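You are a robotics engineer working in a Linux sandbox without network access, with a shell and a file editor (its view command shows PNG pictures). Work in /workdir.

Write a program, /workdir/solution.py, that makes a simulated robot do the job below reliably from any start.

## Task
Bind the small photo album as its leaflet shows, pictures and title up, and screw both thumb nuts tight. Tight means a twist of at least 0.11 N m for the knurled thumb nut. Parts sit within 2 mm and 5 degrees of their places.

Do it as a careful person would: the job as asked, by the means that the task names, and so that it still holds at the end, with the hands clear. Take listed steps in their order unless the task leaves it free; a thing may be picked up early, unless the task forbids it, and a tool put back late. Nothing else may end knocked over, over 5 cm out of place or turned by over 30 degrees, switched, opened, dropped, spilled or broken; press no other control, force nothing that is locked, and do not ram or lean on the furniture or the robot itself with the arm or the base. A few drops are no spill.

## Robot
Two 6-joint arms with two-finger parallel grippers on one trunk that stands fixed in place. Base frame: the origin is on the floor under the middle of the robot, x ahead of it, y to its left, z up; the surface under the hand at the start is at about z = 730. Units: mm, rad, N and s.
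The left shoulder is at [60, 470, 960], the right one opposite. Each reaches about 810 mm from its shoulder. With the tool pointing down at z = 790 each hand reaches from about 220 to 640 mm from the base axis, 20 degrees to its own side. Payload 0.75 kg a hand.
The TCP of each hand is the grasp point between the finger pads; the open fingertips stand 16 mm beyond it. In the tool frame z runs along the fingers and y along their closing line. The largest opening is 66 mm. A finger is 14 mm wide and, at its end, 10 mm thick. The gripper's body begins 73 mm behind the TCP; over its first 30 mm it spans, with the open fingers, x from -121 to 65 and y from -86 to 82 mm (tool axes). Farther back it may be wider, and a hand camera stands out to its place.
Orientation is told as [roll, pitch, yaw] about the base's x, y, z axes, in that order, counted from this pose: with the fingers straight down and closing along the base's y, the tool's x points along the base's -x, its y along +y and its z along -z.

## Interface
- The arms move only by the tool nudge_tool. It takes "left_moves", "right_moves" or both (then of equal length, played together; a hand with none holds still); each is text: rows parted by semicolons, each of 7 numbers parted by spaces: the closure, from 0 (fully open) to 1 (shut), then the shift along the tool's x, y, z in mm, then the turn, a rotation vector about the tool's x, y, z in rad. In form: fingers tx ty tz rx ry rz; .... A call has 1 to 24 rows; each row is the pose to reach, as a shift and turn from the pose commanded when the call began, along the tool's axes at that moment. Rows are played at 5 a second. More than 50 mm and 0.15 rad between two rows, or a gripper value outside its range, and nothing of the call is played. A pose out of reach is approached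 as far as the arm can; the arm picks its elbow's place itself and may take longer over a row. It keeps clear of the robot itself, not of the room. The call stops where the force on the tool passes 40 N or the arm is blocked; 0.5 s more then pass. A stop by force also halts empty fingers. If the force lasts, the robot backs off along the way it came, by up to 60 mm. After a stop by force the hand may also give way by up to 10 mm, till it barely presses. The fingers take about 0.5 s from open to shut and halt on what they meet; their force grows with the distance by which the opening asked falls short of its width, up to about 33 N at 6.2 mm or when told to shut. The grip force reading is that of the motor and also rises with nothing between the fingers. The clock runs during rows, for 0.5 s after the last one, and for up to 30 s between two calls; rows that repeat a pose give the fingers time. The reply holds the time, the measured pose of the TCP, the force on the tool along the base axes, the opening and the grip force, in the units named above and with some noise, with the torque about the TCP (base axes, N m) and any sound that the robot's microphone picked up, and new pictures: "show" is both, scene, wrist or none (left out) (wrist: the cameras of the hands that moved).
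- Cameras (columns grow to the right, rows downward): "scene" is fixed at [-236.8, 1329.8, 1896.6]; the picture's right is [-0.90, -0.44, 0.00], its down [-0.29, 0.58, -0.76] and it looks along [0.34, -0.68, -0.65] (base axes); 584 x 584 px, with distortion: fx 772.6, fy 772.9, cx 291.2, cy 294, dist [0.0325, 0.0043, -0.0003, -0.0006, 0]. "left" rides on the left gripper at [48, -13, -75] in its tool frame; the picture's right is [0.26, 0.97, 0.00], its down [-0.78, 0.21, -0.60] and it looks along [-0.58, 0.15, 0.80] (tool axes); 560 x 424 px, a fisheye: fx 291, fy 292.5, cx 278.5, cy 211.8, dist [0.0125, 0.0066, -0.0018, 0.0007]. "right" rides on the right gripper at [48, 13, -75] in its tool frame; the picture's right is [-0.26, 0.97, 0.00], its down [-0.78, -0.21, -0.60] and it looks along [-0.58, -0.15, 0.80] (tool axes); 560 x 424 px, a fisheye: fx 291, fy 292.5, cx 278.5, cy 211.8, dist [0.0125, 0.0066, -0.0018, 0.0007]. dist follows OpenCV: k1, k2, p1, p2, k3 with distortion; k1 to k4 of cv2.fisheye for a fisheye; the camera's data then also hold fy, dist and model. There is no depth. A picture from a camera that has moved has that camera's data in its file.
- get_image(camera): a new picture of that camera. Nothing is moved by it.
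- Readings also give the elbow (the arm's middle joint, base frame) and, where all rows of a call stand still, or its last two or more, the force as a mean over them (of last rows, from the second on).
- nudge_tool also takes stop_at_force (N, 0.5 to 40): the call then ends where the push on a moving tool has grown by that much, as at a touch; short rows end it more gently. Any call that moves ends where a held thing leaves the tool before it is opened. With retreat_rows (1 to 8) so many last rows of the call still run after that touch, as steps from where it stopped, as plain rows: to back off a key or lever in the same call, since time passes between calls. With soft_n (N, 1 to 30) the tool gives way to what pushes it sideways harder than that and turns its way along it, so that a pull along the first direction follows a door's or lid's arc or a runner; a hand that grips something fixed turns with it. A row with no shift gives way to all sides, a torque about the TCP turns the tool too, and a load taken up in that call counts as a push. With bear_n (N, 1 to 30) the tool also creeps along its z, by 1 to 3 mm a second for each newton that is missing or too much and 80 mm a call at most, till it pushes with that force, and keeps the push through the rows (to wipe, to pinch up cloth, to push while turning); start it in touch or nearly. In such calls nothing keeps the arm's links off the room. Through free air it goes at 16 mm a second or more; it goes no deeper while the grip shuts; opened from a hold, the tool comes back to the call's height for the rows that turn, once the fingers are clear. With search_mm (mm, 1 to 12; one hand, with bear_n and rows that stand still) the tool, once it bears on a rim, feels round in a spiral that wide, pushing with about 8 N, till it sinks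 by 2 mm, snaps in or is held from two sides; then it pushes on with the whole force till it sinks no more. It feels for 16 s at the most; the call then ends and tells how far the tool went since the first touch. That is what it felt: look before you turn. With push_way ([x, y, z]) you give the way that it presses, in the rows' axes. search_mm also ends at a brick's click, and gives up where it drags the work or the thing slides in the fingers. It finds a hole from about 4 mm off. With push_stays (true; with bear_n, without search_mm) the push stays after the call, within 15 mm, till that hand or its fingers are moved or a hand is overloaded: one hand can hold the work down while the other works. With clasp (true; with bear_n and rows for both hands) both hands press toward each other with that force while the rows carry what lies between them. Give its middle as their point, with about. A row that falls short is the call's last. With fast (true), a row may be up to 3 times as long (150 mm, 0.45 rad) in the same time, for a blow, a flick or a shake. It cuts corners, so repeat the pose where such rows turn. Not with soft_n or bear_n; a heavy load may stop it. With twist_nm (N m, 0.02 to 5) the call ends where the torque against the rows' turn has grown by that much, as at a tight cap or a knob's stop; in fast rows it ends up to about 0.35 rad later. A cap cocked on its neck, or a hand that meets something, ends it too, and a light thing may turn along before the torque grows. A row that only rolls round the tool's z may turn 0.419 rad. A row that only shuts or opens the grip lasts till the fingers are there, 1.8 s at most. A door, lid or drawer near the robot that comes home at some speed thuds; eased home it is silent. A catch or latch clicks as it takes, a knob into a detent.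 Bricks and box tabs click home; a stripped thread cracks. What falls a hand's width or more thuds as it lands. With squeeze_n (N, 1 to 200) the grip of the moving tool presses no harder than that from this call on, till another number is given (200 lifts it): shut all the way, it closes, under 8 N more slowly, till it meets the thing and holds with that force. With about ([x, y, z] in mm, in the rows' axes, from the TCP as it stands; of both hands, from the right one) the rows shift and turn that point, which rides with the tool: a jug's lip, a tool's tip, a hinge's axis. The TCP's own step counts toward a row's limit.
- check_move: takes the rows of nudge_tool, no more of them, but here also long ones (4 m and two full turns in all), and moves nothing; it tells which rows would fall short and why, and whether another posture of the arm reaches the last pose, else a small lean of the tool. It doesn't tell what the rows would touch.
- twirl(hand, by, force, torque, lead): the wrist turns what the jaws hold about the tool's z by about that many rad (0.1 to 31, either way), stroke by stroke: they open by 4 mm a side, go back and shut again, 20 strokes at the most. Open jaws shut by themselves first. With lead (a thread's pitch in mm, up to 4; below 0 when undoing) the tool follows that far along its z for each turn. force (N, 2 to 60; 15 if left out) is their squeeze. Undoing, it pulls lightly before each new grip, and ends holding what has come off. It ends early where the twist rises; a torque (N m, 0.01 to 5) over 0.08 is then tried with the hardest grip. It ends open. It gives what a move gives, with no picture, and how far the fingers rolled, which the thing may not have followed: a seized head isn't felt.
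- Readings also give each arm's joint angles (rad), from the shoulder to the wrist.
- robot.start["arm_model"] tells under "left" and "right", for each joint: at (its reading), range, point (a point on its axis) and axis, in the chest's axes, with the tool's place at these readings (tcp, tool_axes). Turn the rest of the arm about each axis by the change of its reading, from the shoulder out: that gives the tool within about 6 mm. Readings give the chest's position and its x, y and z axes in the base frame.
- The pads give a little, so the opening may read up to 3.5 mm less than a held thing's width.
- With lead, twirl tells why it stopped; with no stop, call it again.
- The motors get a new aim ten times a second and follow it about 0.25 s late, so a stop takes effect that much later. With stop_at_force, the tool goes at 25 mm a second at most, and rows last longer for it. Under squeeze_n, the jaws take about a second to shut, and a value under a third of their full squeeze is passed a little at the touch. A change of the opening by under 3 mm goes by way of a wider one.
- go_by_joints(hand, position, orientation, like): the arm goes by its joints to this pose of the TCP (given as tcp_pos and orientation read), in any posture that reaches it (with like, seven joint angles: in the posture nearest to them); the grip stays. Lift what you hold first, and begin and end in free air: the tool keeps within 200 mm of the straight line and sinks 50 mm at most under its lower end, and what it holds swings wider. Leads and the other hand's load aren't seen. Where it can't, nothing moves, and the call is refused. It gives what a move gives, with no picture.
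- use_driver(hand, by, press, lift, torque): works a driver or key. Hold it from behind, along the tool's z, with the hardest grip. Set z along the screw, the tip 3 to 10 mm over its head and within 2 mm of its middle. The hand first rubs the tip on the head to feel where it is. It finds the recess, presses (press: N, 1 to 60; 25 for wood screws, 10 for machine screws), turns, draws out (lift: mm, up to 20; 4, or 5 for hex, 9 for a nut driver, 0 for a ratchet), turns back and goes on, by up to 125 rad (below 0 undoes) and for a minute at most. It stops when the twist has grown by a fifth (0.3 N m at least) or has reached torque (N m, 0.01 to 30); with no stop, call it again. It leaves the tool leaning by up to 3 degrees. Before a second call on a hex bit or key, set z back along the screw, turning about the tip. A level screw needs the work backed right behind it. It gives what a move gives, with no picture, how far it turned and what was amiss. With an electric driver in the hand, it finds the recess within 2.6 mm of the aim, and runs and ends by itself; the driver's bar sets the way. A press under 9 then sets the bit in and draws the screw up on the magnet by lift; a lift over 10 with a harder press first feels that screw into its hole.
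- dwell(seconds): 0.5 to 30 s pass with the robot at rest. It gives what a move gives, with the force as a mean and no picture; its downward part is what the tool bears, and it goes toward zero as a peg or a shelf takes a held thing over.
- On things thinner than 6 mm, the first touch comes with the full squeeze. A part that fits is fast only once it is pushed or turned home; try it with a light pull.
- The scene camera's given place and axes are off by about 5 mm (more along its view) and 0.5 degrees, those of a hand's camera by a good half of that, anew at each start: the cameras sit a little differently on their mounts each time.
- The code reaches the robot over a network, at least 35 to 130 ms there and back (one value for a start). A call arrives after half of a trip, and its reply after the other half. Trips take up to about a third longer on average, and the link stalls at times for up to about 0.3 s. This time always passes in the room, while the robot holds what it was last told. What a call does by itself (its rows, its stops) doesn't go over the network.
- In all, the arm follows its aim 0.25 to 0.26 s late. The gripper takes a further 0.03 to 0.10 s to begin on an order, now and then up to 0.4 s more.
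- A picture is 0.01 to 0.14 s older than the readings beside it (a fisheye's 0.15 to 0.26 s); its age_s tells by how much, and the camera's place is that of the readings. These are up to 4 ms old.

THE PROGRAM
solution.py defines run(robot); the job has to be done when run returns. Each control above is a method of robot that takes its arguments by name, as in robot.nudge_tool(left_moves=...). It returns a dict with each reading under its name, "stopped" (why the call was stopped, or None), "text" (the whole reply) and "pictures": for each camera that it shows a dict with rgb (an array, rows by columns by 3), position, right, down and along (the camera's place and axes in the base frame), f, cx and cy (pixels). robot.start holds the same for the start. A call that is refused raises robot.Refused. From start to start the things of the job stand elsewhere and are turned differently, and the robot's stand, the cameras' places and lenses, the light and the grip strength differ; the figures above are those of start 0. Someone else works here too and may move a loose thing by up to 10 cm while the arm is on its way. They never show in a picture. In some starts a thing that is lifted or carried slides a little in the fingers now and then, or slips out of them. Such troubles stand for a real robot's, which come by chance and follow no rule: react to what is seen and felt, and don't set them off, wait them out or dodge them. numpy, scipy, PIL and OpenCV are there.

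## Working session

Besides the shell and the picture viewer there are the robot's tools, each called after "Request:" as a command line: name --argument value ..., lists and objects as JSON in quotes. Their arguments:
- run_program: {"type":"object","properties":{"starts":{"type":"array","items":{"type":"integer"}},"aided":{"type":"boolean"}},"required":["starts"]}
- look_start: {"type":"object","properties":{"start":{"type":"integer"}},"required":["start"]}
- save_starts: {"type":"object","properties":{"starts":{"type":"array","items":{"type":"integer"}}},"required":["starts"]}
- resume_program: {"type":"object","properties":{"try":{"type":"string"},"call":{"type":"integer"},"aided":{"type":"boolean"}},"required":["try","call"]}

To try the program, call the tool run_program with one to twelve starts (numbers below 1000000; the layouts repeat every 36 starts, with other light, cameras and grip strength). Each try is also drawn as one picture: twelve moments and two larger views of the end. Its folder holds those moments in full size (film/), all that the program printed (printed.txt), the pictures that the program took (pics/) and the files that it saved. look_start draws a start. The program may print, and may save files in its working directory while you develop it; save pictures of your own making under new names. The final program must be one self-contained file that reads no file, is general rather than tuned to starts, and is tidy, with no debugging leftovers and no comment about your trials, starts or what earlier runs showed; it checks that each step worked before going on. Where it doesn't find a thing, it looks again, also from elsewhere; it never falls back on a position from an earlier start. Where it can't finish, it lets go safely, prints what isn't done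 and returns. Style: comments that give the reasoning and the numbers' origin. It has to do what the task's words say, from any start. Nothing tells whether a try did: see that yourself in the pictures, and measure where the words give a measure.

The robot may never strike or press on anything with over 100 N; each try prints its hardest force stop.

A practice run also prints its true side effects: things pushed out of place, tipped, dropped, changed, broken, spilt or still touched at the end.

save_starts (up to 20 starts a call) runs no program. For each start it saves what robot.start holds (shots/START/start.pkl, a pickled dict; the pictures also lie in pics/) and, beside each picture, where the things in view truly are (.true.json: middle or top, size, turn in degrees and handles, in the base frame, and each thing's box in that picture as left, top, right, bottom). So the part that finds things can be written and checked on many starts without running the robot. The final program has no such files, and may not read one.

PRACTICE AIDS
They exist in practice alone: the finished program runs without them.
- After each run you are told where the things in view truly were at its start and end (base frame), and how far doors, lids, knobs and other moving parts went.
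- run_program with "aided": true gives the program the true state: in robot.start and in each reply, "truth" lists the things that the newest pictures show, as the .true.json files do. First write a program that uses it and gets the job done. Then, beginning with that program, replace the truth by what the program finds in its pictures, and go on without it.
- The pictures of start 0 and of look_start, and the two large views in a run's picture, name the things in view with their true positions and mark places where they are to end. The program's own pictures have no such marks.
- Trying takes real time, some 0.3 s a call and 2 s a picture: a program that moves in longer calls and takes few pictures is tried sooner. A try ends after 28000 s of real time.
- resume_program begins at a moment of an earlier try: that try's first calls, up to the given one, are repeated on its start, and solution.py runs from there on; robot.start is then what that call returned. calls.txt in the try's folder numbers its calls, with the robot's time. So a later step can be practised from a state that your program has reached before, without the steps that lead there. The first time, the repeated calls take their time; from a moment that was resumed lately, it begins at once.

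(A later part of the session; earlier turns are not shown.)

```bash
cd /workdir && cat src/a_geometry.py src/b_kinematics.py src/c_camera.py src/d_shapes.py
```

```text
"""Bind the small photo album: stack its leaves on the two posts and tighten both thumb nuts.

The arms' readings are some millimetres and degrees off, and a hole clears a post by about half a
millimetre. So the program first learns the arms' errors from the hand cameras' pictures of the
parts, then measures every part on the table, in the hand and on the stack by fitting its known
edges to a picture. Units are mm, rad and N; a pose is a 4 x 4 matrix in the base frame.
"""
import functools
import itertools

import cv2
import numpy as np
from scipy.spatial.transform import Rotation


# ------------------------------------------------------------------------------------ geometry

def turn(vector):
    """The rotation matrix of a rotation vector."""
    return cv2.Rodrigues(np.array(vector, float))[0]


def turn_of(matrix):
    """The rotation vector of a rotation matrix."""
    return Rotation.from_matrix(matrix).as_rotvec()


def unit(vector):
    return vector / np.linalg.norm(vector, axis=-1, keepdims=True)


def pose(shift=(0, 0, 0), rotation=(0, 0, 0)):
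    """A pose from a shift and a rotation, which is a vector or a matrix."""
    result = np.eye(4)
    result[:3, :3] = turn(rotation) if np.ndim(rotation) == 1 else rotation
    result[:3, 3] = shift
    return result


def inverse(place):
    return pose(-place[:3, 3] @ place[:3, :3], place[:3, :3].T)


def carry(place, points):
    """Points given in a pose's own axes, in the axes that the pose is given in."""
    return np.asarray(points, float) @ place[:3, :3].T + place[:3, 3]


def step_between(start, end):
    """Shift and turn (six numbers) from one pose to another, along the axes of the first."""
    relative = inverse(start) @ end
    return np.r_[relative[:3, 3], turn_of(relative[:3, :3])]


def stepped(place, step):
    return place @ pose(step[:3], step[3:])


def raised(place, height):
    return pose((0, 0, height)) @ place


def flat_pose(x, y, z, yaw):
    return pose((x, y, z), (0, 0, yaw))


def yaw_of(place):
    return np.arctan2(place[1, 0], place[0, 0])


def lean_of(place):
    """The angle between a pose's z axis and the vertical, whichever way it points."""
    return np.arccos(min(1.0, abs(place[2, 2])))


def spread(*sigmas):
    """A covariance from standard deviations."""
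    return np.diag(np.square(np.array(sigmas, float)))


def grid(xs, ys, z=0.0):
    """All points (x, y, z) of a level grid, as an array of rows (y) by columns (x) by 3."""
    x, y = np.meshgrid(xs, ys)
    return np.dstack([x, y, np.full(x.shape, float(z))])
# ---------------------------------------------------------------------------------- kinematics

JOINTS = [0, 1, 3, 4, 5, 6]                 # the third of the seven readings is no real joint
FINGERS_DOWN = np.diag([-1.0, 1.0, -1.0])   # the tool's axes at roll = pitch = yaw = 0
WRIST_TO_TCP = 200.0
NEAREST, FARTHEST = 200.0, 588.0            # the wrist's distance from the shoulder; stretched: 610

# The hand cameras' nominal places on the tool, from the robot's description.
CAMERA_MOUNT = {"left": pose((48, -13, -75), (-0.5435, -0.4184, 1.265)),
                "right": pose((48, 13, -75), (-0.4489, -0.5823, 1.760))}

# An arm's errors: six joint offsets (rad), the bend of the four loaded joints under the arm's
# weight (rad at a lever of 300 mm), and the camera's shift and turn on its mount. The spreads
# follow the description: joints off by degrees, the camera by some 3 mm and 0.3 degrees.
ERROR_USUAL = np.r_[np.zeros(6), -0.0015, 0.01, -0.007, -0.005, np.zeros(6)]
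ERROR_SIGMA = np.r_[0.02, 0.02, 0.02, 0.04, 0.03, 0.04, [0.004] * 4, 3, 3, 4, [0.003] * 3]


class Kinematics:
    """Turns joint readings into poses and back, as read or with the arm's errors taken out."""

    def __init__(self, start, side):
        model = start["arm_model"][side]
        chest = np.round(start["chest position"])
        self.side = side
        self.at = np.array(model["at"])[JOINTS]
        self.limits = np.array(model["range"])[JOINTS]
        self.points = np.array(model["point"])[JOINTS] + chest
        axes = np.array(model["axis"])[JOINTS]
        self.axes = axes / np.linalg.norm(axes, axis=1, keepdims=True)
        self.tool = pose(model["tcp"] + chest, turn_of(np.transpose(model["tool_axes"])))
        self.shoulder = self.points[1]
        self.errors = ERROR_USUAL.copy()

    def chain(self, joints):
        """The tool's pose as the robot would read it, and each joint's axis and point."""
        place, axes, points = np.eye(4), np.empty((6, 3)), np.empty((6, 3))
        for i in range(6):
            axes[i], points[i] = place[:3, :3] @ self.axes[i], carry(place, self.points[i])
            rotation = turn(self.axes[i] * (joints[i] - self.at[i]))
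            place = place @ pose(self.points[i] - rotation @ self.points[i], rotation)
        return place @ self.tool, axes, points

    def read_pose(self, joints):
        return self.chain(joints)[0]

    def jacobian(self, joints):
        """How the tool shifts and turns along the base's axes with each joint."""
        tool, axes, points = self.chain(joints)
        return tool, np.hstack([np.cross(axes, tool[:3, 3] - points), axes]).T

    def joints_for_reading(self, place, seed):
        """The joints nearest to the seed that read as this pose; None if it is out of reach."""
        joints = np.array(seed, float)
        for _ in range(30):
            tool, jacobian = self.jacobian(joints)
            miss = np.r_[place[:3, 3] - tool[:3, 3], turn_of(place[:3, :3] @ tool[:3, :3].T)]
            step = np.linalg.lstsq(jacobian, miss, rcond=None)[0]
            joints += step * min(1.0, 0.4 / max(abs(step).max(), 1e-9))
            if abs(step).max() < 1e-5:
                return joints
        return None

    def stretch(self, tools):
        """A cost for each pose of the tool: it grows near the end of the reach, then is endless."""
        distance = np.linalg.norm(tools[..., :3, 3] - WRIST_TO_TCP * tools[..., :3, 2]
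                                  - self.shoulder, axis=-1)
        return np.where((NEAREST + 15 < distance) & (distance < FARTHEST - 4),
                        np.maximum(0, distance - 540) / 100, np.inf)

    def joints_for(self, place):
        """The readings at which the tool truly stands at a pose; None if the arm can't take it."""
        def bearing(tool):
            wrist = carry(tool, (0, 0, -WRIST_TO_TCP)) - self.shoulder
            return np.arctan2(wrist[1], wrist[0]), np.linalg.norm(wrist)

        azimuth, distance = bearing(place)
        if not NEAREST < distance < FARTHEST:
            return None
        swing = azimuth - bearing(self.tool)[0]
        joints = np.array([self.at[0] + swing * self.axes[0, 2], 0.4, 1.2, 0, 1.5, self.at[5]])
        joints[5] += (yaw_of(place) - yaw_of(self.tool) - swing) * np.sign(self.axes[5, 2])
        joints = self.joints_for_reading(place, joints)
        if joints is None:
            return None
        joints -= self.slack(joints, self.errors)
        joints[5] = (joints[5] + np.pi) % (2 * np.pi) - np.pi
        room = np.minimum(joints - self.limits[:, 0], self.limits[:, 1] - joints).min()
        return joints if room > 0.08 and joints[4] > 0.35 else None     # a straight wrist locks

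    def slack(self, joints, errors):
        """By how much each joint truly stands beyond its reading."""
        tool, axes, points = self.chain(joints)

        def lever(joint, weight_at):
            arm = weight_at - points[joint]
            return (arm[0] * axes[joint, 1] - arm[1] * axes[joint, 0]) / 300

        hand, wrist = tool[:3, 3], points[4]
        load = [1.2 * lever(1, points[2]) + (lever(1, wrist) + lever(1, hand)) / 2,
                (lever(2, wrist) + lever(2, hand)) / 2, lever(3, hand), lever(4, hand)]
        return errors[:6] + np.r_[0, errors[6:10] * load, 0]

    def true_pose(self, joints, errors=None):
        errors = self.errors if errors is None else errors
        return self.read_pose(joints + self.slack(joints, errors))

    def mount(self, errors=None):
        """The camera's pose in the tool's axes."""
        errors = self.errors if errors is None else errors
        nominal = CAMERA_MOUNT[self.side]
        return pose(nominal[:3, 3] + errors[10:13], nominal[:3, :3] @ turn(errors[13:]))

    def camera_pose(self, joints, errors=None):
        return self.true_pose(joints, errors) @ self.mount(errors)
# ------------------------------------------------------------------------------------ pictures

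FULL_OPENING = 66.0
FINGERTIP = 16.0        # the fingertips stand this far beyond the TCP

# Each material's colour as (ln R/G, ln B/G), from its palest, under glare, to its deepest.
# The table's wood is the reference for a camera's colour cast.
TABLE_COLOUR = np.array([0.29, -0.31])
COLOURS = {"table": ((0.21, -0.17), (0.35, -0.42)), "pine": ((0.13, -0.17), (0.26, -0.44)),
           "pink": ((0.28, 0.06), (0.34, 0.07)), "grey": ((0.03, 0.04), (0.05, -0.01)),
           "brown": ((0.44, -0.16), (0.68, -0.48)), "orange": ((0.46, -0.50), (0.56, -0.62)),
           "yellow": ((0.13, -0.64), (0.16, -0.85)), "brass": ((0.22, -0.66), (0.30, -0.95)),
           "green": ((-0.18, -0.30), (-0.32, -0.50)), "blue": ((-0.14, 0.19), (-0.28, 0.33)),
           "knurl": ((0.40, -0.86), (0.52, -1.28))}      # brass that mirrors the table


def colour_table():
    """For each material, its likelihood over colours from -1.28 to 1.27 by 0.01."""
    span = np.arange(-128, 128) / 100
    chroma, likes = grid(span, span)[..., :2], {}
    for name, (pale, deep) in COLOURS.items():
        way = np.subtract(deep, pale)
        off = chroma - pale - np.clip((chroma - pale) @ way / (way @ way), 0, 1)[..., None] * way
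        likes[name] = (1 + (off ** 2).sum(2) / 0.07 ** 2) ** -4
    total = sum(likes.values()) + 0.01
    table = {name: like / total for name, like in likes.items()}
    table["bare"] = table["table"] + table["pine"] + table["pink"]
    # In shade the yellow page comes close to brass, and polished brass close to yellow.
    table["yellow"], table["brass"] = (table["yellow"] + table["brass"] / 2,
                                       table["brass"] + table["knurl"] + table["yellow"] / 2)
    return {name: np.float32(like) for name, like in table.items()}


COLOUR_TABLE = colour_table()


def finger_outline(opening, side):
    """The tip's two corners and the edges that run up from them, in the tool's axes.

    These are the lines of a finger that the hand's camera sees against the background.
    """
    inner = side * opening / 2
    return (np.array([8.69, inner + side * 0.11, 16.79]), np.array([0.19, side * 0.49, -1]),
            np.array([-1.36, inner - side * 0.12, 16.03]), np.array([-0.35, side * 0.09, -1]))


def sample(image, pixels):
    """The image's values at pixels (rows by columns by 2), interpolated; zero outside it."""
    return cv2.remap(image, pixels.astype(np.float32), None, cv2.INTER_LINEAR)


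def chroma_of(rgb):
    logs = np.log(rgb + 4)
    return np.dstack([logs[..., 0] - logs[..., 1], logs[..., 2] - logs[..., 1]])


class View:
    """A picture of a hand's camera, with the joint readings at which it was taken."""

    def __init__(self, kinematics, picture, joints, opening):
        self.kinematics, self.joints, self.opening = kinematics, joints, opening
        self.picture = picture["rgb"]
        self.focal = np.array([picture["f"], picture["fy"]])
        self.centre = np.array([picture["cx"], picture["cy"]])
        self.distortion = np.array(picture["dist"])
        self.chroma, self.level, self.sightings = None, 100.0, {}
        self.refresh()

    def refresh(self):
        """Works out again what depends on the arm's errors."""
        self.tool = self.kinematics.true_pose(self.joints)
        self.pose = self.tool @ self.kinematics.mount()
        self.clear = self.clear_of_hand()

    @property
    @functools.lru_cache(maxsize=6)
    def rgb(self):
        return cv2.GaussianBlur(self.picture.astype(np.float32), (0, 0), 0.7)

    def lens(self, points):
        """Pixels of points that are given in the camera's axes."""
        radius = np.hypot(points[..., 0], points[..., 1]) + 1e-9
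        angle = np.minimum(np.arctan2(radius, points[..., 2]), 1.4)
        (k1, k2, k3, k4), square = self.distortion, angle * angle
        bent = angle * (1 + square * (k1 + square * (k2 + square * (k3 + square * k4))))
        return points[..., :2] * (bent / radius)[..., None] * self.focal + self.centre

    def pixels(self, points):
        return self.lens(carry(inverse(self.pose), points))

    def clear_of_hand(self):
        """1 where the picture shows the room, 0 at the fingers and the lens's dark corners."""
        height, width = self.picture.shape[:2]
        clear = np.zeros((height, width), np.uint8)
        cv2.circle(clear, (width // 2, height // 2), 305, 1, -1)
        clear[:2] = clear[-45:] = clear[:, :2] = clear[:, -2:] = 0
        from_tool = inverse(self.kinematics.mount())
        for side in (1, -1):
            near, up_near, far, up_far = finger_outline(self.opening, side)
            inner = side * self.opening / 2
            blade = [corner + up * rise for rise in (0, 15, 30, 45, 60, 80)
                     for corner, up in ((near, up_near), (far, up_far))]
            blade += [near + (0.05 * rise, side * 0.56 * rise, -rise) for rise in (30, 60)]
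            bracket = [(x, inner + side * y, z) for x in (-5, 19) for y in (12, 46)
                       for z in (-27, -70)]
            for solid in (blade, bracket):
                outline = cv2.convexHull(np.int32(self.lens(carry(from_tool, solid)).round()))
                cv2.fillConvexPoly(clear, outline, 0)
                cv2.polylines(clear, [outline], True, 0, 3)
        return clear

    def balance(self, cast):
        """Takes the camera's colour cast out, and gauges the exposure by the wood in view."""
        rgb = self.rgb
        steps = np.uint16(np.clip((chroma_of(rgb) - np.float32(cast)) * 100 + 128.5, 0, 255))
        self.chroma = steps[..., 0] + 256 * steps[..., 1]       # an index into the colour table
        light, clear = rgb @ np.full(3, 1 / 3, np.float32), self.clear > 0
        wood = np.r_[light[clear & (self.colour("table") > 0.6)],
                     light[clear & (self.colour("pine") > 0.6)] / 1.3]
        self.level = np.median(wood) if len(wood) > 2000 else 100.0

    def colour(self, name):
        """For each pixel, how likely it is to show this material."""
        like = COLOUR_TABLE[name].take(self.chroma)
        if name == "grey":
            like *= np.clip((1.0 - self.rgb[..., 1] / self.level) / 0.25, 0, 1)
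        if name == "brass":     # a lamp's reflection in it is overexposed
            red, green, blue = cv2.split(self.picture)
            like[(red > 245) & (green > 215) & (blue < 225)] = 1
        return like


def colour_cast(views):
    """A camera's colour cast: how far the commonest wood-like colour is from the table's."""
    chroma = np.vstack([chroma_of(view.rgb)[::4, ::4][view.clear[::4, ::4] > 0] for view in views])
    middle = TABLE_COLOUR
    for radius in (0.2, 0.15, 0.1, 0.07, 0.07, 0.07):
        middle = chroma[np.linalg.norm(chroma - middle, axis=1) < radius].mean(0)
    return middle - TABLE_COLOUR


def calibrate_mount(views):
    """Finds the camera's place on the tool from the open fingers' outline.

    The fingers stay put in the pictures while the room changes, so the pictures' mean shows them
    dark on an even ground. Returns the mount's six errors and their information matrix.
    """
    view, kinematics = views[0], views[0].kinematics
    mean = cv2.GaussianBlur(np.mean([v.picture.mean(2) for v in views], 0), (0, 0), 0.7)
    points, along = [], []
    for side in (1, -1):
        near, up_near, far, up_far = finger_outline(FULL_OPENING, side)
        for start, way, steps in ((far, up_far, np.linspace(3, 22, 14)),
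                                  (near, up_near, np.linspace(3, 22, 14)),
                                  (near, far - near, (0.3, 0.5, 0.7))):
            points += [start + way * step for step in steps]
            along += [way * (side if way is up_near else -side)] * len(steps)
    points, along = np.array(points), np.array(along)

    def shown(mount_errors, spots):
        return view.lens(carry(inverse(kinematics.mount(np.r_[np.zeros(10), mount_errors])), spots))

    errors, prior = np.zeros(6), np.diag(ERROR_SIGMA[10:] ** -2.0)
    for reach in (24, 16, 10, 5, 3, 3):
        pixels = shown(errors, points)
        outward = (shown(errors, points + 0.01 * along) - pixels)[:, ::-1] * (1, -1)
        outward /= np.linalg.norm(outward, axis=1, keepdims=True)
        offsets = np.arange(-reach - 1, reach + 1.1, 0.5)
        light = sample(np.float32(mean), pixels[:, None] + offsets[:, None] * outward[:, None])
        rise = light[:, 2:] - light[:, :-2]
        edge = offsets[1:-1][0] + 0.5 * peak_places(rise, np.argmax(rise[:, 1:-1], 1) + 1)
        slopes = np.column_stack([((shown(errors + d, points) - pixels) * outward).sum(1) / 1e-4
                                  for d in np.eye(6) * 1e-4])
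        step = np.zeros(6)
        for _ in range(4):
            weight = 3 / (1 + ((edge - slopes @ step) / max(0.5, reach / 4)) ** 2)
            information = slopes.T @ (slopes * weight[:, None]) + prior
            step = np.linalg.solve(information, slopes.T @ (weight * edge) - prior @ errors)
        errors += step
    return errors, information


def peak_places(curves, peaks):
    """Where the curves (rows) peak, between their samples, given one inner sample for each."""
    rows = np.arange(len(curves)).reshape((-1,) + (1,) * (peaks.ndim - 1))
    before, top, after = (curves[rows, peaks + k] for k in (-1, 0, 1))
    return peaks + np.clip(0.5 * (before - after) / np.minimum(before - 2 * top + after, -1e-6),
                           -0.5, 0.5)
# ------------------------------------------------------------------------------ the parts' shapes

# A part's origin is the middle of its underside. For the leaves x runs along the length, and +y
# is the side of the holes. The sizes were measured on the parts.
TABLE, JIG_TOP = 730.0, 744.0
LENGTH, LEAF_WIDTH, SPACER_WIDTH = 170.0, 58.0, 15.0
HOLE_X, HOLE_Y, HOLE_RADIUS = 60.0, 21.5, 3.0
PAGE_BOARD, PAGE_PHOTOS, SPACER, COVER = 2.0, 5.0, 3.0, 4.0     # heights
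POST_TOP = 36.0                                                 # over the back cover's underside
NUT_WIDTH, NUT_HEIGHT, NUT_HEAD = 17.0, 13.0, 8.5               # the head's middle is that high
NUT_RIMS = ((7.6, 13.0), (8.5, 12.1), (8.5, 4.5), (5.5, 0.0))   # radius and height
NUT_SINKS = 3.5                                                 # over a post's tip, to the thread

# What an edge looks like: a step where the part's colour ends, the start of a white border, a
# thin bright line, or the mere end of a colour.
OUTLINE, WHITE, LINE, HUE = range(4)


def rectangle(x0, x1, y0, y1, z, look, wall=0.0, step=4.0, inward=False):
    """Edge points as rows of place (3), outward direction (2), look and the wall's height."""
    rows = []
    for start, end, outward in (((x0, y0), (x1, y0), (0, -1)), ((x0, y1), (x1, y1), (0, 1)),
                                ((x0, y0), (x0, y1), (-1, 0)), ((x1, y0), (x1, y1), (1, 0))):
        length = np.hypot(*np.subtract(end, start))
        count = max(5, int(length / step))
        for share in np.linspace(2.5 / length, 1 - 2.5 / length, count):
            spot = np.add(start, np.subtract(end, start) * share)
            rows.append([*spot, z, *np.multiply(outward, -1 if inward else 1), look, wall])
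    return rows


def ring(count):
    """Level directions, evenly spaced."""
    angles = np.arange(count) * 2 * np.pi / count
    return np.column_stack([np.cos(angles), np.sin(angles), np.zeros(count)])


def holes(y, thickness):
    return [[x + HOLE_RADIUS * c, y + HOLE_RADIUS * s, thickness, -c, -s, OUTLINE, thickness]
            for x in (-HOLE_X, HOLE_X) for c, s, _ in ring(10)]


def patch(length, width, z=0.0, step=4.0, middle=(0, 0)):
    """Points that cover a level rectangle."""
    spans = [at + np.linspace(-size / 2, size / 2, int(size / step) + 2)
             for at, size in zip(middle, (length, width))]
    return grid(*spans, z).reshape(-1, 3)


class Shape:
    """What is known of a kind of flat part: its size, its colour and the edges that show."""

    def __init__(self, name, colour, width, thickness, edges, hole_y=HOLE_Y, length=LENGTH):
        self.name, self.colour, self.hole_y = name, colour, hole_y
        self.length, self.width, self.thickness = length, width, thickness
        self.is_page = name.endswith("page")
        self.height = PAGE_PHOTOS if self.is_page else thickness
        edges = np.array(edges, float)
        self.points, self.looks, self.walls = edges[:, :3], edges[:, 5], edges[:, 6]
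        self.outward = np.column_stack([edges[:, 3:5], np.zeros(len(edges))])
        self.holes = np.array([(x, hole_y, 0) for x in (-HOLE_X, HOLE_X)])
        # Points that are sure to show the part's own colour.
        self.core = patch(length - 10, 2, thickness, middle=(0, 0.9 * hole_y))

    def edges_from(self, eye):
        """The edge points for an eye, their outward and lengthwise directions, and which show."""
        points = self.points.copy()
        sight = eye - points
        facing = (sight * self.outward).sum(1) / np.maximum(sight[:, 2], 1)
        # A wall that faces the camera ends at its foot. On a page it is much darker than the top,
        # which makes two close edges, and the raised photos hide the far edges beside them.
        points[:, 2] -= self.walls * (facing > 0)
        usable = sight[:, 2] > 10
        if self.is_page:
            hidden = (facing < -0.6) & (points[:, 1] < 10)
            usable &= (self.looks != OUTLINE) | ((facing < 0.15) & ~hidden)
        return points, self.outward, np.cross((0, 0, 1), self.outward), usable

    def top(self, step=4.0, margin=0.0):
        """Points that cover the part's upper side, or reach over it by a margin."""
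        points = patch(self.length + 2 * margin, self.width + 2 * margin, self.thickness, step)
        points[(points[:, 1] < 8.5) & self.is_page, 2] = PAGE_PHOTOS
        return points


class Nut(Shape):
    """A thumb nut is round and may lie any way up, so its edges are those of its silhouette."""

    RIMS = np.vstack([ring(48) * radius + (0, 0, height) for radius, height in NUT_RIMS])

    def __init__(self):
        super().__init__("thumb nut", "brass", NUT_WIDTH, NUT_HEIGHT,
                         [[0, 0, 0, 0, 0, HUE, 0]] * 32, 0.0, NUT_WIDTH)
        self.holes, self.core = np.zeros((1, 3)), ring(6) * 3 + (0, 0, NUT_HEAD)

    def edges_from(self, eye):
        sight = unit(np.array([0, 0, NUT_HEAD]) - eye)
        outward = ring(len(self.looks)) @ np.linalg.svd(sight[None])[2][::-1]
        rays = self.RIMS - eye
        points = self.RIMS[np.argmax(rays @ outward.T / (rays @ sight)[:, None], 0)]
        return points, outward, np.cross(sight, outward), np.ones(len(points), bool)

    def top(self, step=4.0, margin=0.0):
        layers = np.vstack([patch(*[NUT_WIDTH + 2 * margin] * 2, z, step)
                            for z in np.linspace(4, NUT_HEIGHT, int(9 / step) + 2)])
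        return layers[np.hypot(*layers[:, :2].T) <= NUT_WIDTH / 2 + margin]


def board_outline(width, thickness):
    return rectangle(-LENGTH / 2, LENGTH / 2, -width / 2, width / 2, thickness, OUTLINE, thickness)


def page_shape(colour):
    photos = [row for x in (-54, 0, 54) for row in
              rectangle(x - 25.5, x + 25.5, -25.4, 7.6, PAGE_PHOTOS, WHITE, step=6, inward=True)]
    return Shape(colour + " page", colour, LEAF_WIDTH, PAGE_BOARD,
                 board_outline(LEAF_WIDTH, PAGE_BOARD) + photos + holes(HOLE_Y, PAGE_BOARD))


PAGES = [page_shape(colour) for colour in ("blue", "orange", "yellow", "green")]
BACK_COVER = Shape("back cover", "brown", LEAF_WIDTH, COVER, board_outline(LEAF_WIDTH, COVER))
FRONT_COVER = Shape("front cover", "brown", LEAF_WIDTH, COVER,
                    board_outline(LEAF_WIDTH, COVER) + holes(HOLE_Y, COVER)
                    + rectangle(-54, 54, -20.7, 2.0, COVER, LINE))
SPACER_STRIP = Shape("spacer", "grey", SPACER_WIDTH, SPACER,
                     board_outline(SPACER_WIDTH, SPACER) + holes(0, SPACER), hole_y=0.0)
NUT = Nut()

# The leaflet's order, from the back cover up.
LEAVES = [shape for page in PAGES for shape in (page, SPACER_STRIP)] + [FRONT_COVER]

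# The wooden fixtures, as level patches: length, width, height above the table and middle.
REST_WIDTH, REST_LENGTHS, REST_BOARD, RAIL_HEIGHT = 92.0, (430.0, 156.0), 6.0, 16.0
JIG = [(210, 92, 14, (0, 0))] + [piece for a in (-1, 1) for piece in (
    (35, 10, 19, (a * 62.5, 34.5)), (35, 10, 19, (a * 62.5, -34.5)),    # blocks beside the cover
    (10, 40, 19, (a * 90, 0)), (24, 26, 16, (a * 117, 0)),              # end block and bracket
    (5, 5, JIG_TOP - TABLE + POST_TOP, (a * HOLE_X, HOLE_Y)))]


def rest_patches(length):
    """A rest is a board with a rail along each side."""
    rails = [(length, 12, RAIL_HEIGHT, (0, y)) for y in (-40, 40)]
    return [(length, REST_WIDTH, REST_BOARD, (0, 0))] + rails
```

```bash
cd /workdir && cat src/g_arm.py
```

```text
# ------------------------------------------------------------------------------------ the arms

TRAVEL_HEIGHT = 875.0       # of the TCP: what it holds clears the robot's stand and the posts
# While a joint turns backward or forward, its aim leads it by about this much (rad), against its
# friction and the arm's weight. These are first values; each arm learns its own as it moves.
LEADS = np.array([[-2, -30, -12, -2, -5, -2], [2, 3, 3, 2, 4, 2]]) / 1000


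class Setback(Exception):
    """A step didn't work out as planned; the job looks afresh and tries again."""


def tool_pose(x, y, z, yaw, tilt=0.0):
    """Fingers down, the camera toward the yaw; a tilt lowers the camera's side."""
    return flat_pose(x, y, z, yaw + np.pi) @ pose(rotation=FINGERS_DOWN @ turn((0, -tilt, 0)))


class Arm:
    """Moves one hand to true poses, allowing for the arm's errors, its sag and its friction."""

    def __init__(self, robot, side):
        self.robot, self.side = robot, side
        self.kinematics = Kinematics(robot.start, side)
        self.read(robot.start)
        self.aim, self.leads = self.joints, LEADS.copy()
        self.closure, self.cast = 0.0, None

    def read(self, reply):
        # The tool's pose is read more finely than the joints are, so they are taken from it.
        rotation = Rotation.from_euler("xyz", reply[self.side + "_orientation"]).as_matrix()
        reading = pose(reply[self.side + "_tcp_pos"], rotation @ FINGERS_DOWN)
        joints = np.array(reply[self.side + "_joint angles"])[JOINTS]
        finer = self.kinematics.joints_for_reading(reading, joints)
        self.joints = joints if finer is None else finer
        self.opening = reply[self.side + "_gripper_width"]

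    @property
    def tool(self):
        return self.kinematics.true_pose(self.joints)

    def reaches(self, *places):
        return all(self.kinematics.joints_for(place) is not None for place in places)

    def joints_for(self, place):
        joints = self.kinematics.joints_for(place)
        if joints is None:
            raise Setback(f"the {self.side} hand can't reach {place[:3, 3].round()}")
        return joints

    def play(self, aims, **options):
        """Commands one row for each of the joints' aims. Rows count from the last command."""
        while len(aims):
            start = self.kinematics.read_pose(self.aim)
            steps = (step_between(start, self.kinematics.read_pose(aim)) for aim in aims[:24])
            steps = list(itertools.takewhile(lambda step: np.linalg.norm(step[3:]) < 2.6, steps))
            rows = ";".join(" ".join(f"{number:.5f}" for number in (self.closure, *step))
                            for step in steps)
            reply = self.robot.nudge_tool(**{self.side + "_moves": rows}, **options)
            self.aim, aims = aims[len(steps) - 1], aims[len(steps):]
            self.read(reply)
            record(self, 'play', reply)  # dbg
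            if reply["stopped"]:
                self.aim = self.joints + self.leads.mean(0)
                raise Setback(f"the {self.side} hand was stopped: {reply['stopped']}")
        return reply

    def take_aim(self):
        """Commands the arm to where it stands, so that its last command is known again."""
        reading = self.kinematics.read_pose(self.joints)
        orientation = Rotation.from_matrix(reading[:3, :3] @ FINGERS_DOWN).as_euler("xyz")
        self.aim = self.joints
        self.read(self.robot.go_by_joints(
            hand=self.side, position=reading[:3, 3].tolist(), orientation=orientation.tolist(),
            like=np.insert(self.joints, 2, 0).tolist()))

    def follow(self, path, learn=True):
        """Takes the joints along a path. Their aims first take up the friction, then lead them."""
        before, wanted = self.joints, path[-1] - self.joints
        way, lead = (wanted > 0).astype(int), self.aim - before
        needed = self.leads[way, range(6)]
        if learn:       # a joint that is still stuck under the usual lead needs more
            needed = np.where((lead - needed) * wanted > 0, lead, needed)
        needed = np.where(abs(wanted) > 0.001, needed, self.aim - path[-1])
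        self.play([joints + lead + (needed - lead) * min(1.0, (row + 1) / 2)
                   for row, joints in enumerate([before, *path])])
        if learn:
            gain = 0.7 * ((self.joints - before) * np.sign(wanted) > 0.004)
            self.leads[way, range(6)] += gain * (self.aim - self.joints - self.leads[way, range(6)])
        record(self, 'follow', dict(before=before, goal=path[-1], learn=learn))  # dbg

    def relax(self):
        """Stops pressing: each joint's aim goes to where its friction alone holds it."""
        self.play([self.joints + self.leads.mean(0)] * 2)

    def trim(self, place, points, tolerance):
        """Brings points that ride with the tool over the spots where a pose would put them.

        The big joints stick and slip by more than a millimetre, so the wrist does it alone.
        Returns how far the worst point still is off.
        """
        for left in range(5, -1, -1):
            tool, jacobian = self.kinematics.jacobian(self.joints)
            misses = (carry(place, points) - carry(self.tool, points))[:, :2]
            worst = np.linalg.norm(misses, axis=1).max()
            if worst < tolerance or worst > 5 or not left:
                say('      trim', 5 - left, 'worst %.2f' % worst)  # dbg
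                return worst
            slopes = np.vstack([(jacobian[:3, 3:].T + np.cross(jacobian[3:, 3:].T, lever)).T[:2]
                                for lever in np.asarray(points) @ tool[:3, :3].T])
            step = np.linalg.solve(slopes.T @ slopes + 400 * np.eye(3), slopes.T @ misses.ravel())
            self.follow([self.joints + np.r_[0, 0, 0, step] * share for share in self.eased(3)])

    @staticmethod
    def eased(rows):
        """Shares of a way that set off and arrive gently, at most 1.6 / rows apart."""
        rows = max(3, int(np.ceil(rows)))
        return (1 - np.cos(np.arange(1, rows + 1) * np.pi / rows)) / 2

    def glide(self, place, pace=20.0, learn=True):
        """Goes straight to a pose nearby, at about `pace` mm a row."""
        start = self.tool
        step = step_between(start, place)
        rows = max(np.linalg.norm(step[:3]) / pace, np.linalg.norm(step[3:]) / 0.07)
        path, last = [], self.joints
        for share in self.eased(rows):
            last = self.kinematics.joints_for_reading(stepped(start, step * share), last)
            if last is None:
                raise Setback(f"the {self.side} hand can't reach {place[:3, 3].round()}")
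            path.append(last - self.kinematics.slack(last, self.kinematics.errors))
        self.follow(path, learn)

    def swing(self, goal):
        """Turns all joints evenly, which keeps a hand that points down at about its height."""
        way = [self.kinematics.read_pose(joints) for joints in np.linspace(self.joints, goal, 9)]
        steps = np.array([step_between(*pair) for pair in itertools.pairwise(way)])
        rows = 8 * np.linalg.norm(steps.reshape(-1, 2, 3) / [[27], [0.082]], axis=2).max()
        self.follow([self.joints + (goal - self.joints) * share for share in self.eased(rows)])

    def rise(self, height=TRAVEL_HEIGHT):
        missing = height - self.tool[2, 3]
        if missing > 10:
            self.glide(raised(self.tool, missing))

    def travel(self, place):
        """Goes to a pose by way of the travelling height."""
        ways = [raised(place, max(0.0, TRAVEL_HEIGHT - less - place[2, 3])) for less in (0, 20, 40)]
        above = next((way for way in ways if self.reaches(way)), ways[0])
        goal = self.joints_for(above)
        self.rise()
        self.swing(goal)
        if above[2, 3] > place[2, 3]:
            self.glide(place)

    def park(self):
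        """Draws the hand back to its own side, clear of the work and of the other arm."""
        side = np.sign(self.kinematics.shoulder[1])
        self.travel(tool_pose(330, side * 500, 980, np.pi))

    def grip(self, opening, **options):
        self.closure = np.clip(1 - opening / FULL_OPENING, 0, 1)
        self.play([self.aim] * 3, **options)

    def look(self):
        """A picture, taken after the arm has had time to come to rest."""
        picture = self.play([self.aim] * 2, show="wrist")["pictures"][self.side]
        view = View(self.kinematics, picture, self.joints, self.opening)
        if self.cast is not None:
            view.balance(self.cast)
        record(self, 'look', view)  # dbg
        return view
```

```bash
cd /workdir && cat src/k_job.py src/y_dbg.py
```

```text
# ------------------------------------------------------------------------------------- the job

# Where to aim, relative to the posts, when a part has met their tips instead of going on.
RETRIES = [(0, 0), (0, 0), (0, 1.6), (0, -1.6), (1.6, 0), (-1.6, 0)]


class Job(Hands):
    """Does one step after another, each chosen by what the pictures show at that time."""

    def __init__(self, robot):
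        super().__init__(robot)
        self.scene, self.failures, self.searches = None, [], 0
        self.part, self.hold = None, None       # what is in the hand, and how

    @property
    def done(self):
        return self.scene is not None and len(self.scene.nutted) == 2

    def step(self):
        if self.scene is None:
            self.scene = self.survey()
            tell(self.scene)  # dbg
        threaded = [part for part in self.scene.parts if self.scene.is_threaded(part)]
        if threaded:
            return self.fasten(threaded[0])
        plan = choose(self.scene, self.arms, self.failures)
        if plan is None:
            self.searches += 1
            say('search for', self.scene.next_shape.name)  # dbg
            self.search(self.scene, self.searches)
            tell(self.scene)  # dbg
            return
        plan = self.approach(plan)
        if isinstance(plan, Pull):
            self.pull(plan)
        elif plan:
            self.take(plan)
            if not (plan.wanted and self.seat()):
                self.lay_down()

    def approach(self, plan):
        """Looks at a part from close by. Returns the plan as it then stands, if it still holds."""
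        self.use(plan.arm)
        say('PLAN', describe(plan))  # dbg
        self.arm.grip(FULL_OPENING)
        height = max(40, Relief(self.scene, None).lift(plan.tool[None], FRONT_COVER)[0] + 15)
        self.arm.travel(backed(plan.tool, height + 55))
        views = [self.arm.look()]
        self.arm.glide(backed(plan.tool, height))
        self.scene.update(views + [self.arm.look()])
        anew = choose(self.scene, self.arms, self.failures, plan)
        say('  anew', describe(anew))  # dbg
        if anew is None or anew.arm is not plan.arm or anew.part is not plan.part:
            return None
        step = step_between(plan.tool, anew.tool)
        if np.linalg.norm(step[:3]) > 35 or np.linalg.norm(step[3:]) > 0.4:
            return None
        return anew

    def take(self, plan):
        arm, part, shape = self.arm, plan.part, plan.part.shape
        arm.grip(opening_for(shape))
        arm.glide(backed(plan.tool, 28), 10)
        arm.glide(backed(plan.tool, 14), 6)
        arm.trim(backed(plan.tool, 14), [(0, 0, FINGERTIP)], 0.9)
        self.failures.append(plan.tool)
        # Fingers that can't reach the full depth are pressed lightly on what is beneath them.
        arm.glide(backed(plan.tool, -min(plan.lift, 2.0)), 5, learn=False)
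        say('  down', sb(plan.tool, arm.tool))  # dbg
        arm.grip(0, squeeze_n=200)
        say('  closed', arm.opening, sb(plan.tool, arm.tool))  # dbg
        if not self.may_hold(shape):
            raise Setback(f"the fingers missed the {shape.name}")
        self.part, self.hold = part, centred(shape, inverse(arm.tool) @ part.pose, arm.opening)
        arm.glide(backed(arm.tool, 45), 8)
        self.measure_hold()
        self.failures.pop()
        self.scene.ground.free[self.scene.ground.cells(carry(part.pose, shape.top(2, 6)))] = 1

    def may_hold(self, shape):
        """Whether the opening suits a part; a page may be held by its photos, 36 mm wide."""
        least = 30 if shape.is_page else shape.width - 5
        return least < self.arm.opening < shape.width + 3

    def measure_hold(self):
        """Measures how the part sits in the fingers; it may have slid or pitched in them."""
        arm, shape = self.arm, self.part.shape
        view = arm.look()
        if not self.may_hold(shape):
            raise Setback(f"the {shape.name} has slipped out")
        doubts = ([spread(2, 0.5, 1, 0.01, 0.01, 0.01)] if shape is NUT else
                  [spread(3, 1, 2, 0.06, 0.06, 0.015), spread(10, 2, 6, 0.15, 0.25, 0.03)])
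        for doubt in doubts:
            fit = Fit(shape, [view], arm.tool @ self.hold, doubt)
            say('  hold', sb(self.hold, inverse(arm.tool) @ fit.pose), 'n%d %.2f' % (fit.support, fit.share), arm.opening)  # dbg
            if believable(fit) and fit.share > 0.5:
                break
        if not believable(fit):
            raise Setback(f"the {shape.name} isn't to be seen in the fingers")
        self.hold = inverse(arm.tool) @ fit.pose

    def let_go(self, place):
        """Opens the fingers and draws back; the part is taken to lie at this pose."""
        arm, part = self.arm, self.part
        arm.relax()
        arm.grip(opening_for(part.shape))
        self.part = None
        part.put_at(place)
        arm.glide(backed(arm.tool, 50), 8)
        arm.grip(FULL_OPENING)
        return part

    def seat(self):
        """Threads the held part on the posts. Returns False if it can't be done with this hold."""
        arm, scene, shape = self.arm, self.scene, self.part.shape
        tips = NUT_SINKS if shape is NUT else POST_TOP - scene.stack_height     # over the seat
        plan = plan_seating(scene, arm, self.part, self.hold)
        if plan is None:
            return False
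        seat = plan[0]

        def at(height, aside=(0, 0)):
            return pose((*aside, height)) @ seat @ inverse(self.hold)

        arm.travel(at(tips + 35))
        self.measure_hold()
        for aside in RETRIES:
            plan = plan_seating(scene, arm, self.part, self.hold, [seat])
            if plan is None:
                break
            arm.glide(at(tips + 14, aside), 7)
            arm.glide(at(tips + 5, aside), 4)
            self.measure_hold()
            arm.trim(at(tips + 5, aside), carry(self.hold, shape.holes), 0.6)
            say('  over', sb(raised(seat, tips + 5), arm.tool @ self.hold))  # dbg
            arm.glide(at(tips - 8, aside), 3, learn=False)
            self.measure_hold()
            say('  in', sb(raised(seat, tips), arm.tool @ self.hold), scene.offsets(shape, arm.tool @ self.hold))  # dbg
            if scene.offsets(shape, arm.tool @ self.hold)[1].max() < tips - (2 if shape is NUT else 3.5):
                if shape is not NUT:
                    arm.glide(at(plan[1]), 4, learn=False)
                    say('  low', sb(seat, arm.tool @ self.hold), 'lift %.1f' % plan[1])  # dbg
                self.inspect(self.let_go(seat))
                return True
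            arm.glide(raised(arm.tool, 20), 6, learn=False)
        arm.rise()
        return False

    def inspect(self, part):
        """Measures where a part that was just let go has come to lie."""
        views = [self.arm.look()]
        self.arm.glide(backed(self.arm.tool, 40))
        views.append(self.arm.look())
        fit = confirmed(part.shape, views, part.pose, spread(2, 2, 3, 0.04, 0.04, 0.02))
        say('  PLACED', part.shape.name, fit and (sb(part.pose, fit.pose), round(fit.support), round(fit.share, 2)))  # dbg
        if fit:
            part.take_over(fit)
        else:
            self.scene.parts.remove(part)
            self.look_at(self.scene, part.middle)

    def fasten(self, part):
        """Takes a part that is on the posts into the album."""
        scene = self.scene
        if part.shape is NUT:
            x = min((-HOLE_X, HOLE_X), key=lambda x: np.linalg.norm(scene.post(x)[:3, 3] - part.middle))
            self.screw(scene.post(x))
            scene.nutted.append(x)
        else:
            if scene.offsets(part.shape, part.pose)[1].max() > 2.5:
                self.press_down(part)
            scene.stacked.append(part.shape)
        scene.parts.remove(part)
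        self.failures.clear()
        say('DONE', part.shape.name)  # dbg

    def upright_over(self, spot):
        """Takes the arm that best reaches a spot, and returns its tool's pose, fingertips there."""
        places = [tool_pose(*spot + (0, 0, FINGERTIP), yaw) for yaw in np.arange(8) * np.pi / 4]
        options = [(reach_costs(arm, place[None])[0] + 0.1 * (arm is not self.arm), arm, place)
                   for arm in self.arms for place in places if arm.reaches(place, raised(place, 60))]
        if not options:
            raise Setback("no hand reaches the posts")
        _, arm, place = min(options, key=lambda option: option[0])
        self.use(arm)
        return place

    def press_down(self, part):
        """Pushes a leaf that hangs on the posts down, beside the hole that is higher."""
        say('  press down', self.scene.offsets(part.shape, part.pose))  # dbg
        higher = max(part.shape.holes, key=lambda hole: carry(part.pose, hole)[2])
        spot = carry(part.pose, higher * (0.6, 1, 1))
        place = self.upright_over(np.r_[spot[:2], JIG_TOP + self.scene.stack_height])
        self.arm.grip(0)
        self.arm.travel(raised(place, 45))
        self.arm.glide(raised(place, -2), 4, learn=False)
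        self.arm.glide(raised(place, 45), 10)

    def lay_down(self):
        """Lays the held part where it is out of the way and easy to take again."""
        arm, part = self.arm, self.part
        grasp = inverse(self.hold)
        if part.shape is NUT:       # as nearly upright as the hand can set it down
            grasp = (tool_pose(0, 0, NUT_HEAD + 1.5, 0, np.clip(tilt_of(grasp), TILTS[0], TILTS[-1]))
                     @ pose(-carry(self.hold, (0, 0, NUT_HEAD))))
        place = plan_parking(self.scene, self.arms, arm, part, grasp)
        say('  lay down', place is not None and show(place))  # dbg
        if place is None:
            place, grasp = part.pose, inverse(self.hold)
        arm.travel(backed(place @ grasp, 45))
        if part.shape is not NUT:
            self.measure_hold()
            grasp = inverse(self.hold)
        arm.glide(backed(place @ grasp, 14), 10)
        arm.glide(place @ grasp, 5, learn=False)
        self.let_go(place)

    def pull(self, plan):
        arm = self.arm
        self.failures.append(plan.tool)
        arm.grip(0)
        # The fingers go in and out along their own length, under the edge of the robot's stand.
        arm.glide(plan.tool @ pose((0, 0, -40)), 10)
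        arm.glide(plan.tool @ pose((0, 0, -12)), 8)
        arm.glide(raised(plan.tool, -1.5), 4, learn=False)
        say('  hook', sb(plan.tool, arm.tool))  # dbg
        arm.glide(pose(plan.way) @ raised(plan.tool, -1.5), 6, learn=False)
        arm.glide(pose(-0.15 * plan.way) @ raised(arm.tool, 8), 6, learn=False)
        arm.glide(raised(arm.tool, 50))
        self.scene.parts.remove(plan.part)
        self.look_at(self.scene, plan.part.middle + plan.way / 2)

    def screw(self, post):
        self.screw_dbg(post)

    def recover(self):
        """After a setback: gets clear, lays down what is still held and looks at what has become."""
        arm = self.arm
        arm.take_aim()
        arm.grip(0 if self.part else min(FULL_OPENING, arm.opening + 8))
        spot = carry(arm.tool, (0, 0, FINGERTIP))
        if self.part and not self.may_hold(self.part.shape):
            self.scene.parts.remove(self.part)
            self.part = None
        arm.rise()
        if self.part:
            self.lay_down()
        elif self.scene:
            self.look_at(self.scene, spot)
            tell(self.scene)  # dbg


def centred(shape, hold, opening):
    """A hold as the jaws make it: they turn a part square and push it to their middle."""
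    if shape is NUT:
        return pose((0, -carry(hold, (0, 0, NUT_HEAD))[1], 0)) @ hold
    side = np.sign(hold[1, 1])
    along = unit(hold[:3, 0] * (1, 0, 1))
    across = (0, side, 0) if shape is SPACER_STRIP else unit(hold[:3, 1] - hold[:3, 1] @ along * along)
    # A page that is held by its photos sits off the middle; the pads give by about 1.3 mm.
    aside = side * max(0.0, shape.width - opening - 1.3) / 2 * shape.is_page
    return pose((hold[0, 3], aside, hold[2, 3]),
                np.column_stack([along, across, np.cross(along, across)]))


def run(robot):
    robot = Tap(robot)  # dbg
    job, setbacks, shaken = Job(robot), 0, False
    for _ in range(70):
        try:
            if shaken:
                job.recover()
            shaken = False
            job.step()
        except (Setback, robot.Refused) as setback:
            say('SETBACK', setback)  # dbg
            setbacks, shaken = setbacks + 1, True
        if job.done or setbacks > 6 or job.searches > 2:
            break
    job.arm.park()
    print(len(job.scene.stacked), job.scene.nutted, 'setbacks', setbacks, 'calls', robot.n, 'cpu %.0f' % time.process_time())  # dbg
import pickle, time, sys, os, types, io
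LOG = []
LIVE = [None]


def say(*a):
    if LIVE[0] is None or LIVE[0].__dict__.get('offline'):
        print(*a)
    else:
        with open('say.txt', 'a') as f:
            print('[%d %.0fs]' % (LIVE[0].n, time.process_time()), *a, file=f)


def record(arm, what, data):
    if what == 'look':
        data.number = LIVE[0].n
    elif what == 'follow':
        LOG.append(dict(n=LIVE[0].n, h=arm.side, aim=arm.aim, q=arm.joints, **data))


class Tap:
    """Logs the replies (without pictures' pixels) so that a try can be replayed offline."""
    def __init__(self, robot, n=0):
        self.robot, self.n, self.start, self.Refused = robot, n, robot.start, robot.Refused
        LIVE[0] = self
        np.set_printoptions(precision=2, suppress=True, linewidth=200)
        self.keep('start', {}, robot.start)

    def keep(self, name, args, reply):
        slim = dict(reply, pictures={k: {a: b for a, b in p.items() if a != 'rgb'} for k, p in (reply.get('pictures') or {}).items()})
        with open('calls.pkl', 'ab') as f:
            pickle.dump((self.n, name, args, slim), f)

    def __getattr__(self, name):
        def call(**args):
            reply = getattr(self.robot, name)(**args)
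            self.n += 1
            self.keep(name, args, reply)
            if reply.get('stopped') or name != 'nudge_tool':
                say(name, reply['text'].split('\n')[0][:400], reply.get('stopped'))
            return reply
        return call


def named():
    return {k: v for k, v in [(s.name, s) for s in globals().values() if isinstance(s, Shape)] + [(s.name, s) for s in PAGES]
            + [(k, v) for k, v in globals().items() if isinstance(v, type) and v.__module__ == Shape.__module__]}


def freeze(obj, path):
    names = {id(v): k for k, v in named().items()}

    class P(pickle.Pickler):
        def persistent_id(self, o):
            if o is LIVE[0]:
                return 'robot'
            if isinstance(o, np.ndarray) and o.shape[:2] == (424, 560):
                return 'picture'
            return names.get(id(o))
    with open(path, 'wb') as f:
        P(f).dump(obj)


def thaw(path):
    names = dict(named(), robot=LIVE[0], picture=None)

    class U(pickle.Unpickler):
        def persistent_load(self, k):
            return names[k]
    with open(path, 'rb') as f:
        return U(f).load()


def show(p):
    return np.r_[p[:3, 3], np.degrees(turn_of(p[:3, :3] @ turn((0, 0, -yaw_of(p))))[:2]), np.degrees(yaw_of(p))].round(1)


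def sb(a, b):
    s = step_between(a, b)
    return np.r_[s[:3], np.degrees(s[3:])].round(1)


def tell(scene):
    say('  scene:', '; '.join('%s %s n%d' % (p.shape.name[:3], show(p.pose).round().astype(int).tolist(), p.support) for p in scene.parts),
        '| rests', [show(r)[[0, 1, 5]].round().astype(int).tolist() for r, _ in scene.rests])


def describe(p):
    if p is None:
        return 'None'
    g = inverse(p.part.pose) @ p.tool
    return '%s %s %s cost %.1f at %s n%d off %.0f tilt %.0f %s' % (
        type(p).__name__, p.part.shape.name, p.arm.side, p.cost, show(p.part.pose), p.part.support, carry(g, (0, 0, 16))[0] * -np.sign(g[1, 1]),
        np.degrees(tilt_of(p.tool)), 'lift %.1f %s' % (p.lift, 'direct' * p.direct) if isinstance(p, Grasp) else p.way)


def screw_dbg(self, post):
    place = self.upright_over(post[:3, 3] - (0, 0, 2.5))
    arm = self.arm
    sign = np.sign(arm.kinematics.axes[5, 2])
    goal = arm.joints_for(place)
    place = place @ pose(rotation=(0, 0, -(2.85 * sign - goal[5]) * sign))
    arm.grip(28)
    arm.travel(raised(place, 30))
    for h in (14, 7, 0):
        arm.glide(raised(place, h), 4)
    arm.trim(place, [(0, 0, 10)], .4)
    arm.relax()
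    say('  screw', arm.side, arm.joints[5], sb(place, arm.tool))

    def roll(to, pace=.4):
        n = int(abs(to - arm.aim[5]) / pace) + 1
        return arm.play([np.r_[arm.aim[:5], x] for x in np.linspace(arm.aim[5], to, n + 1)[1:]] + [np.r_[arm.aim[:5], to]] * 3)
    tight = 0
    for i in range(12):
        arm.grip(0, squeeze_n=12)
        arm.grip(0)
        if i < 2:
            arm.glide(raised(arm.tool, -4), 2, learn=False)
        for x in (0, -2.9):
            r = roll(x * sign)
            lag = (arm.aim - arm.joints)[5] * -sign
            say('   ', i, x, (arm.tool - place)[:3, 3], 'lag %.0f' % (lag * 1e3), r[arm.side + '_ft_torque'], r[arm.side + '_wrist_force'], arm.opening, r[arm.side + '_gripper_force'], r.get('sound'))
            if lag > .015:
                tight += 1
        if i < 2:
            arm.relax()
        arm.grip(28)
        if tight:
            break
        roll(2.85 * sign)
    arm.glide(raised(arm.tool, 50), 8)
    arm.grip(66, squeeze_n=200)
    arm.look()


Job.screw_dbg = screw_dbg
```

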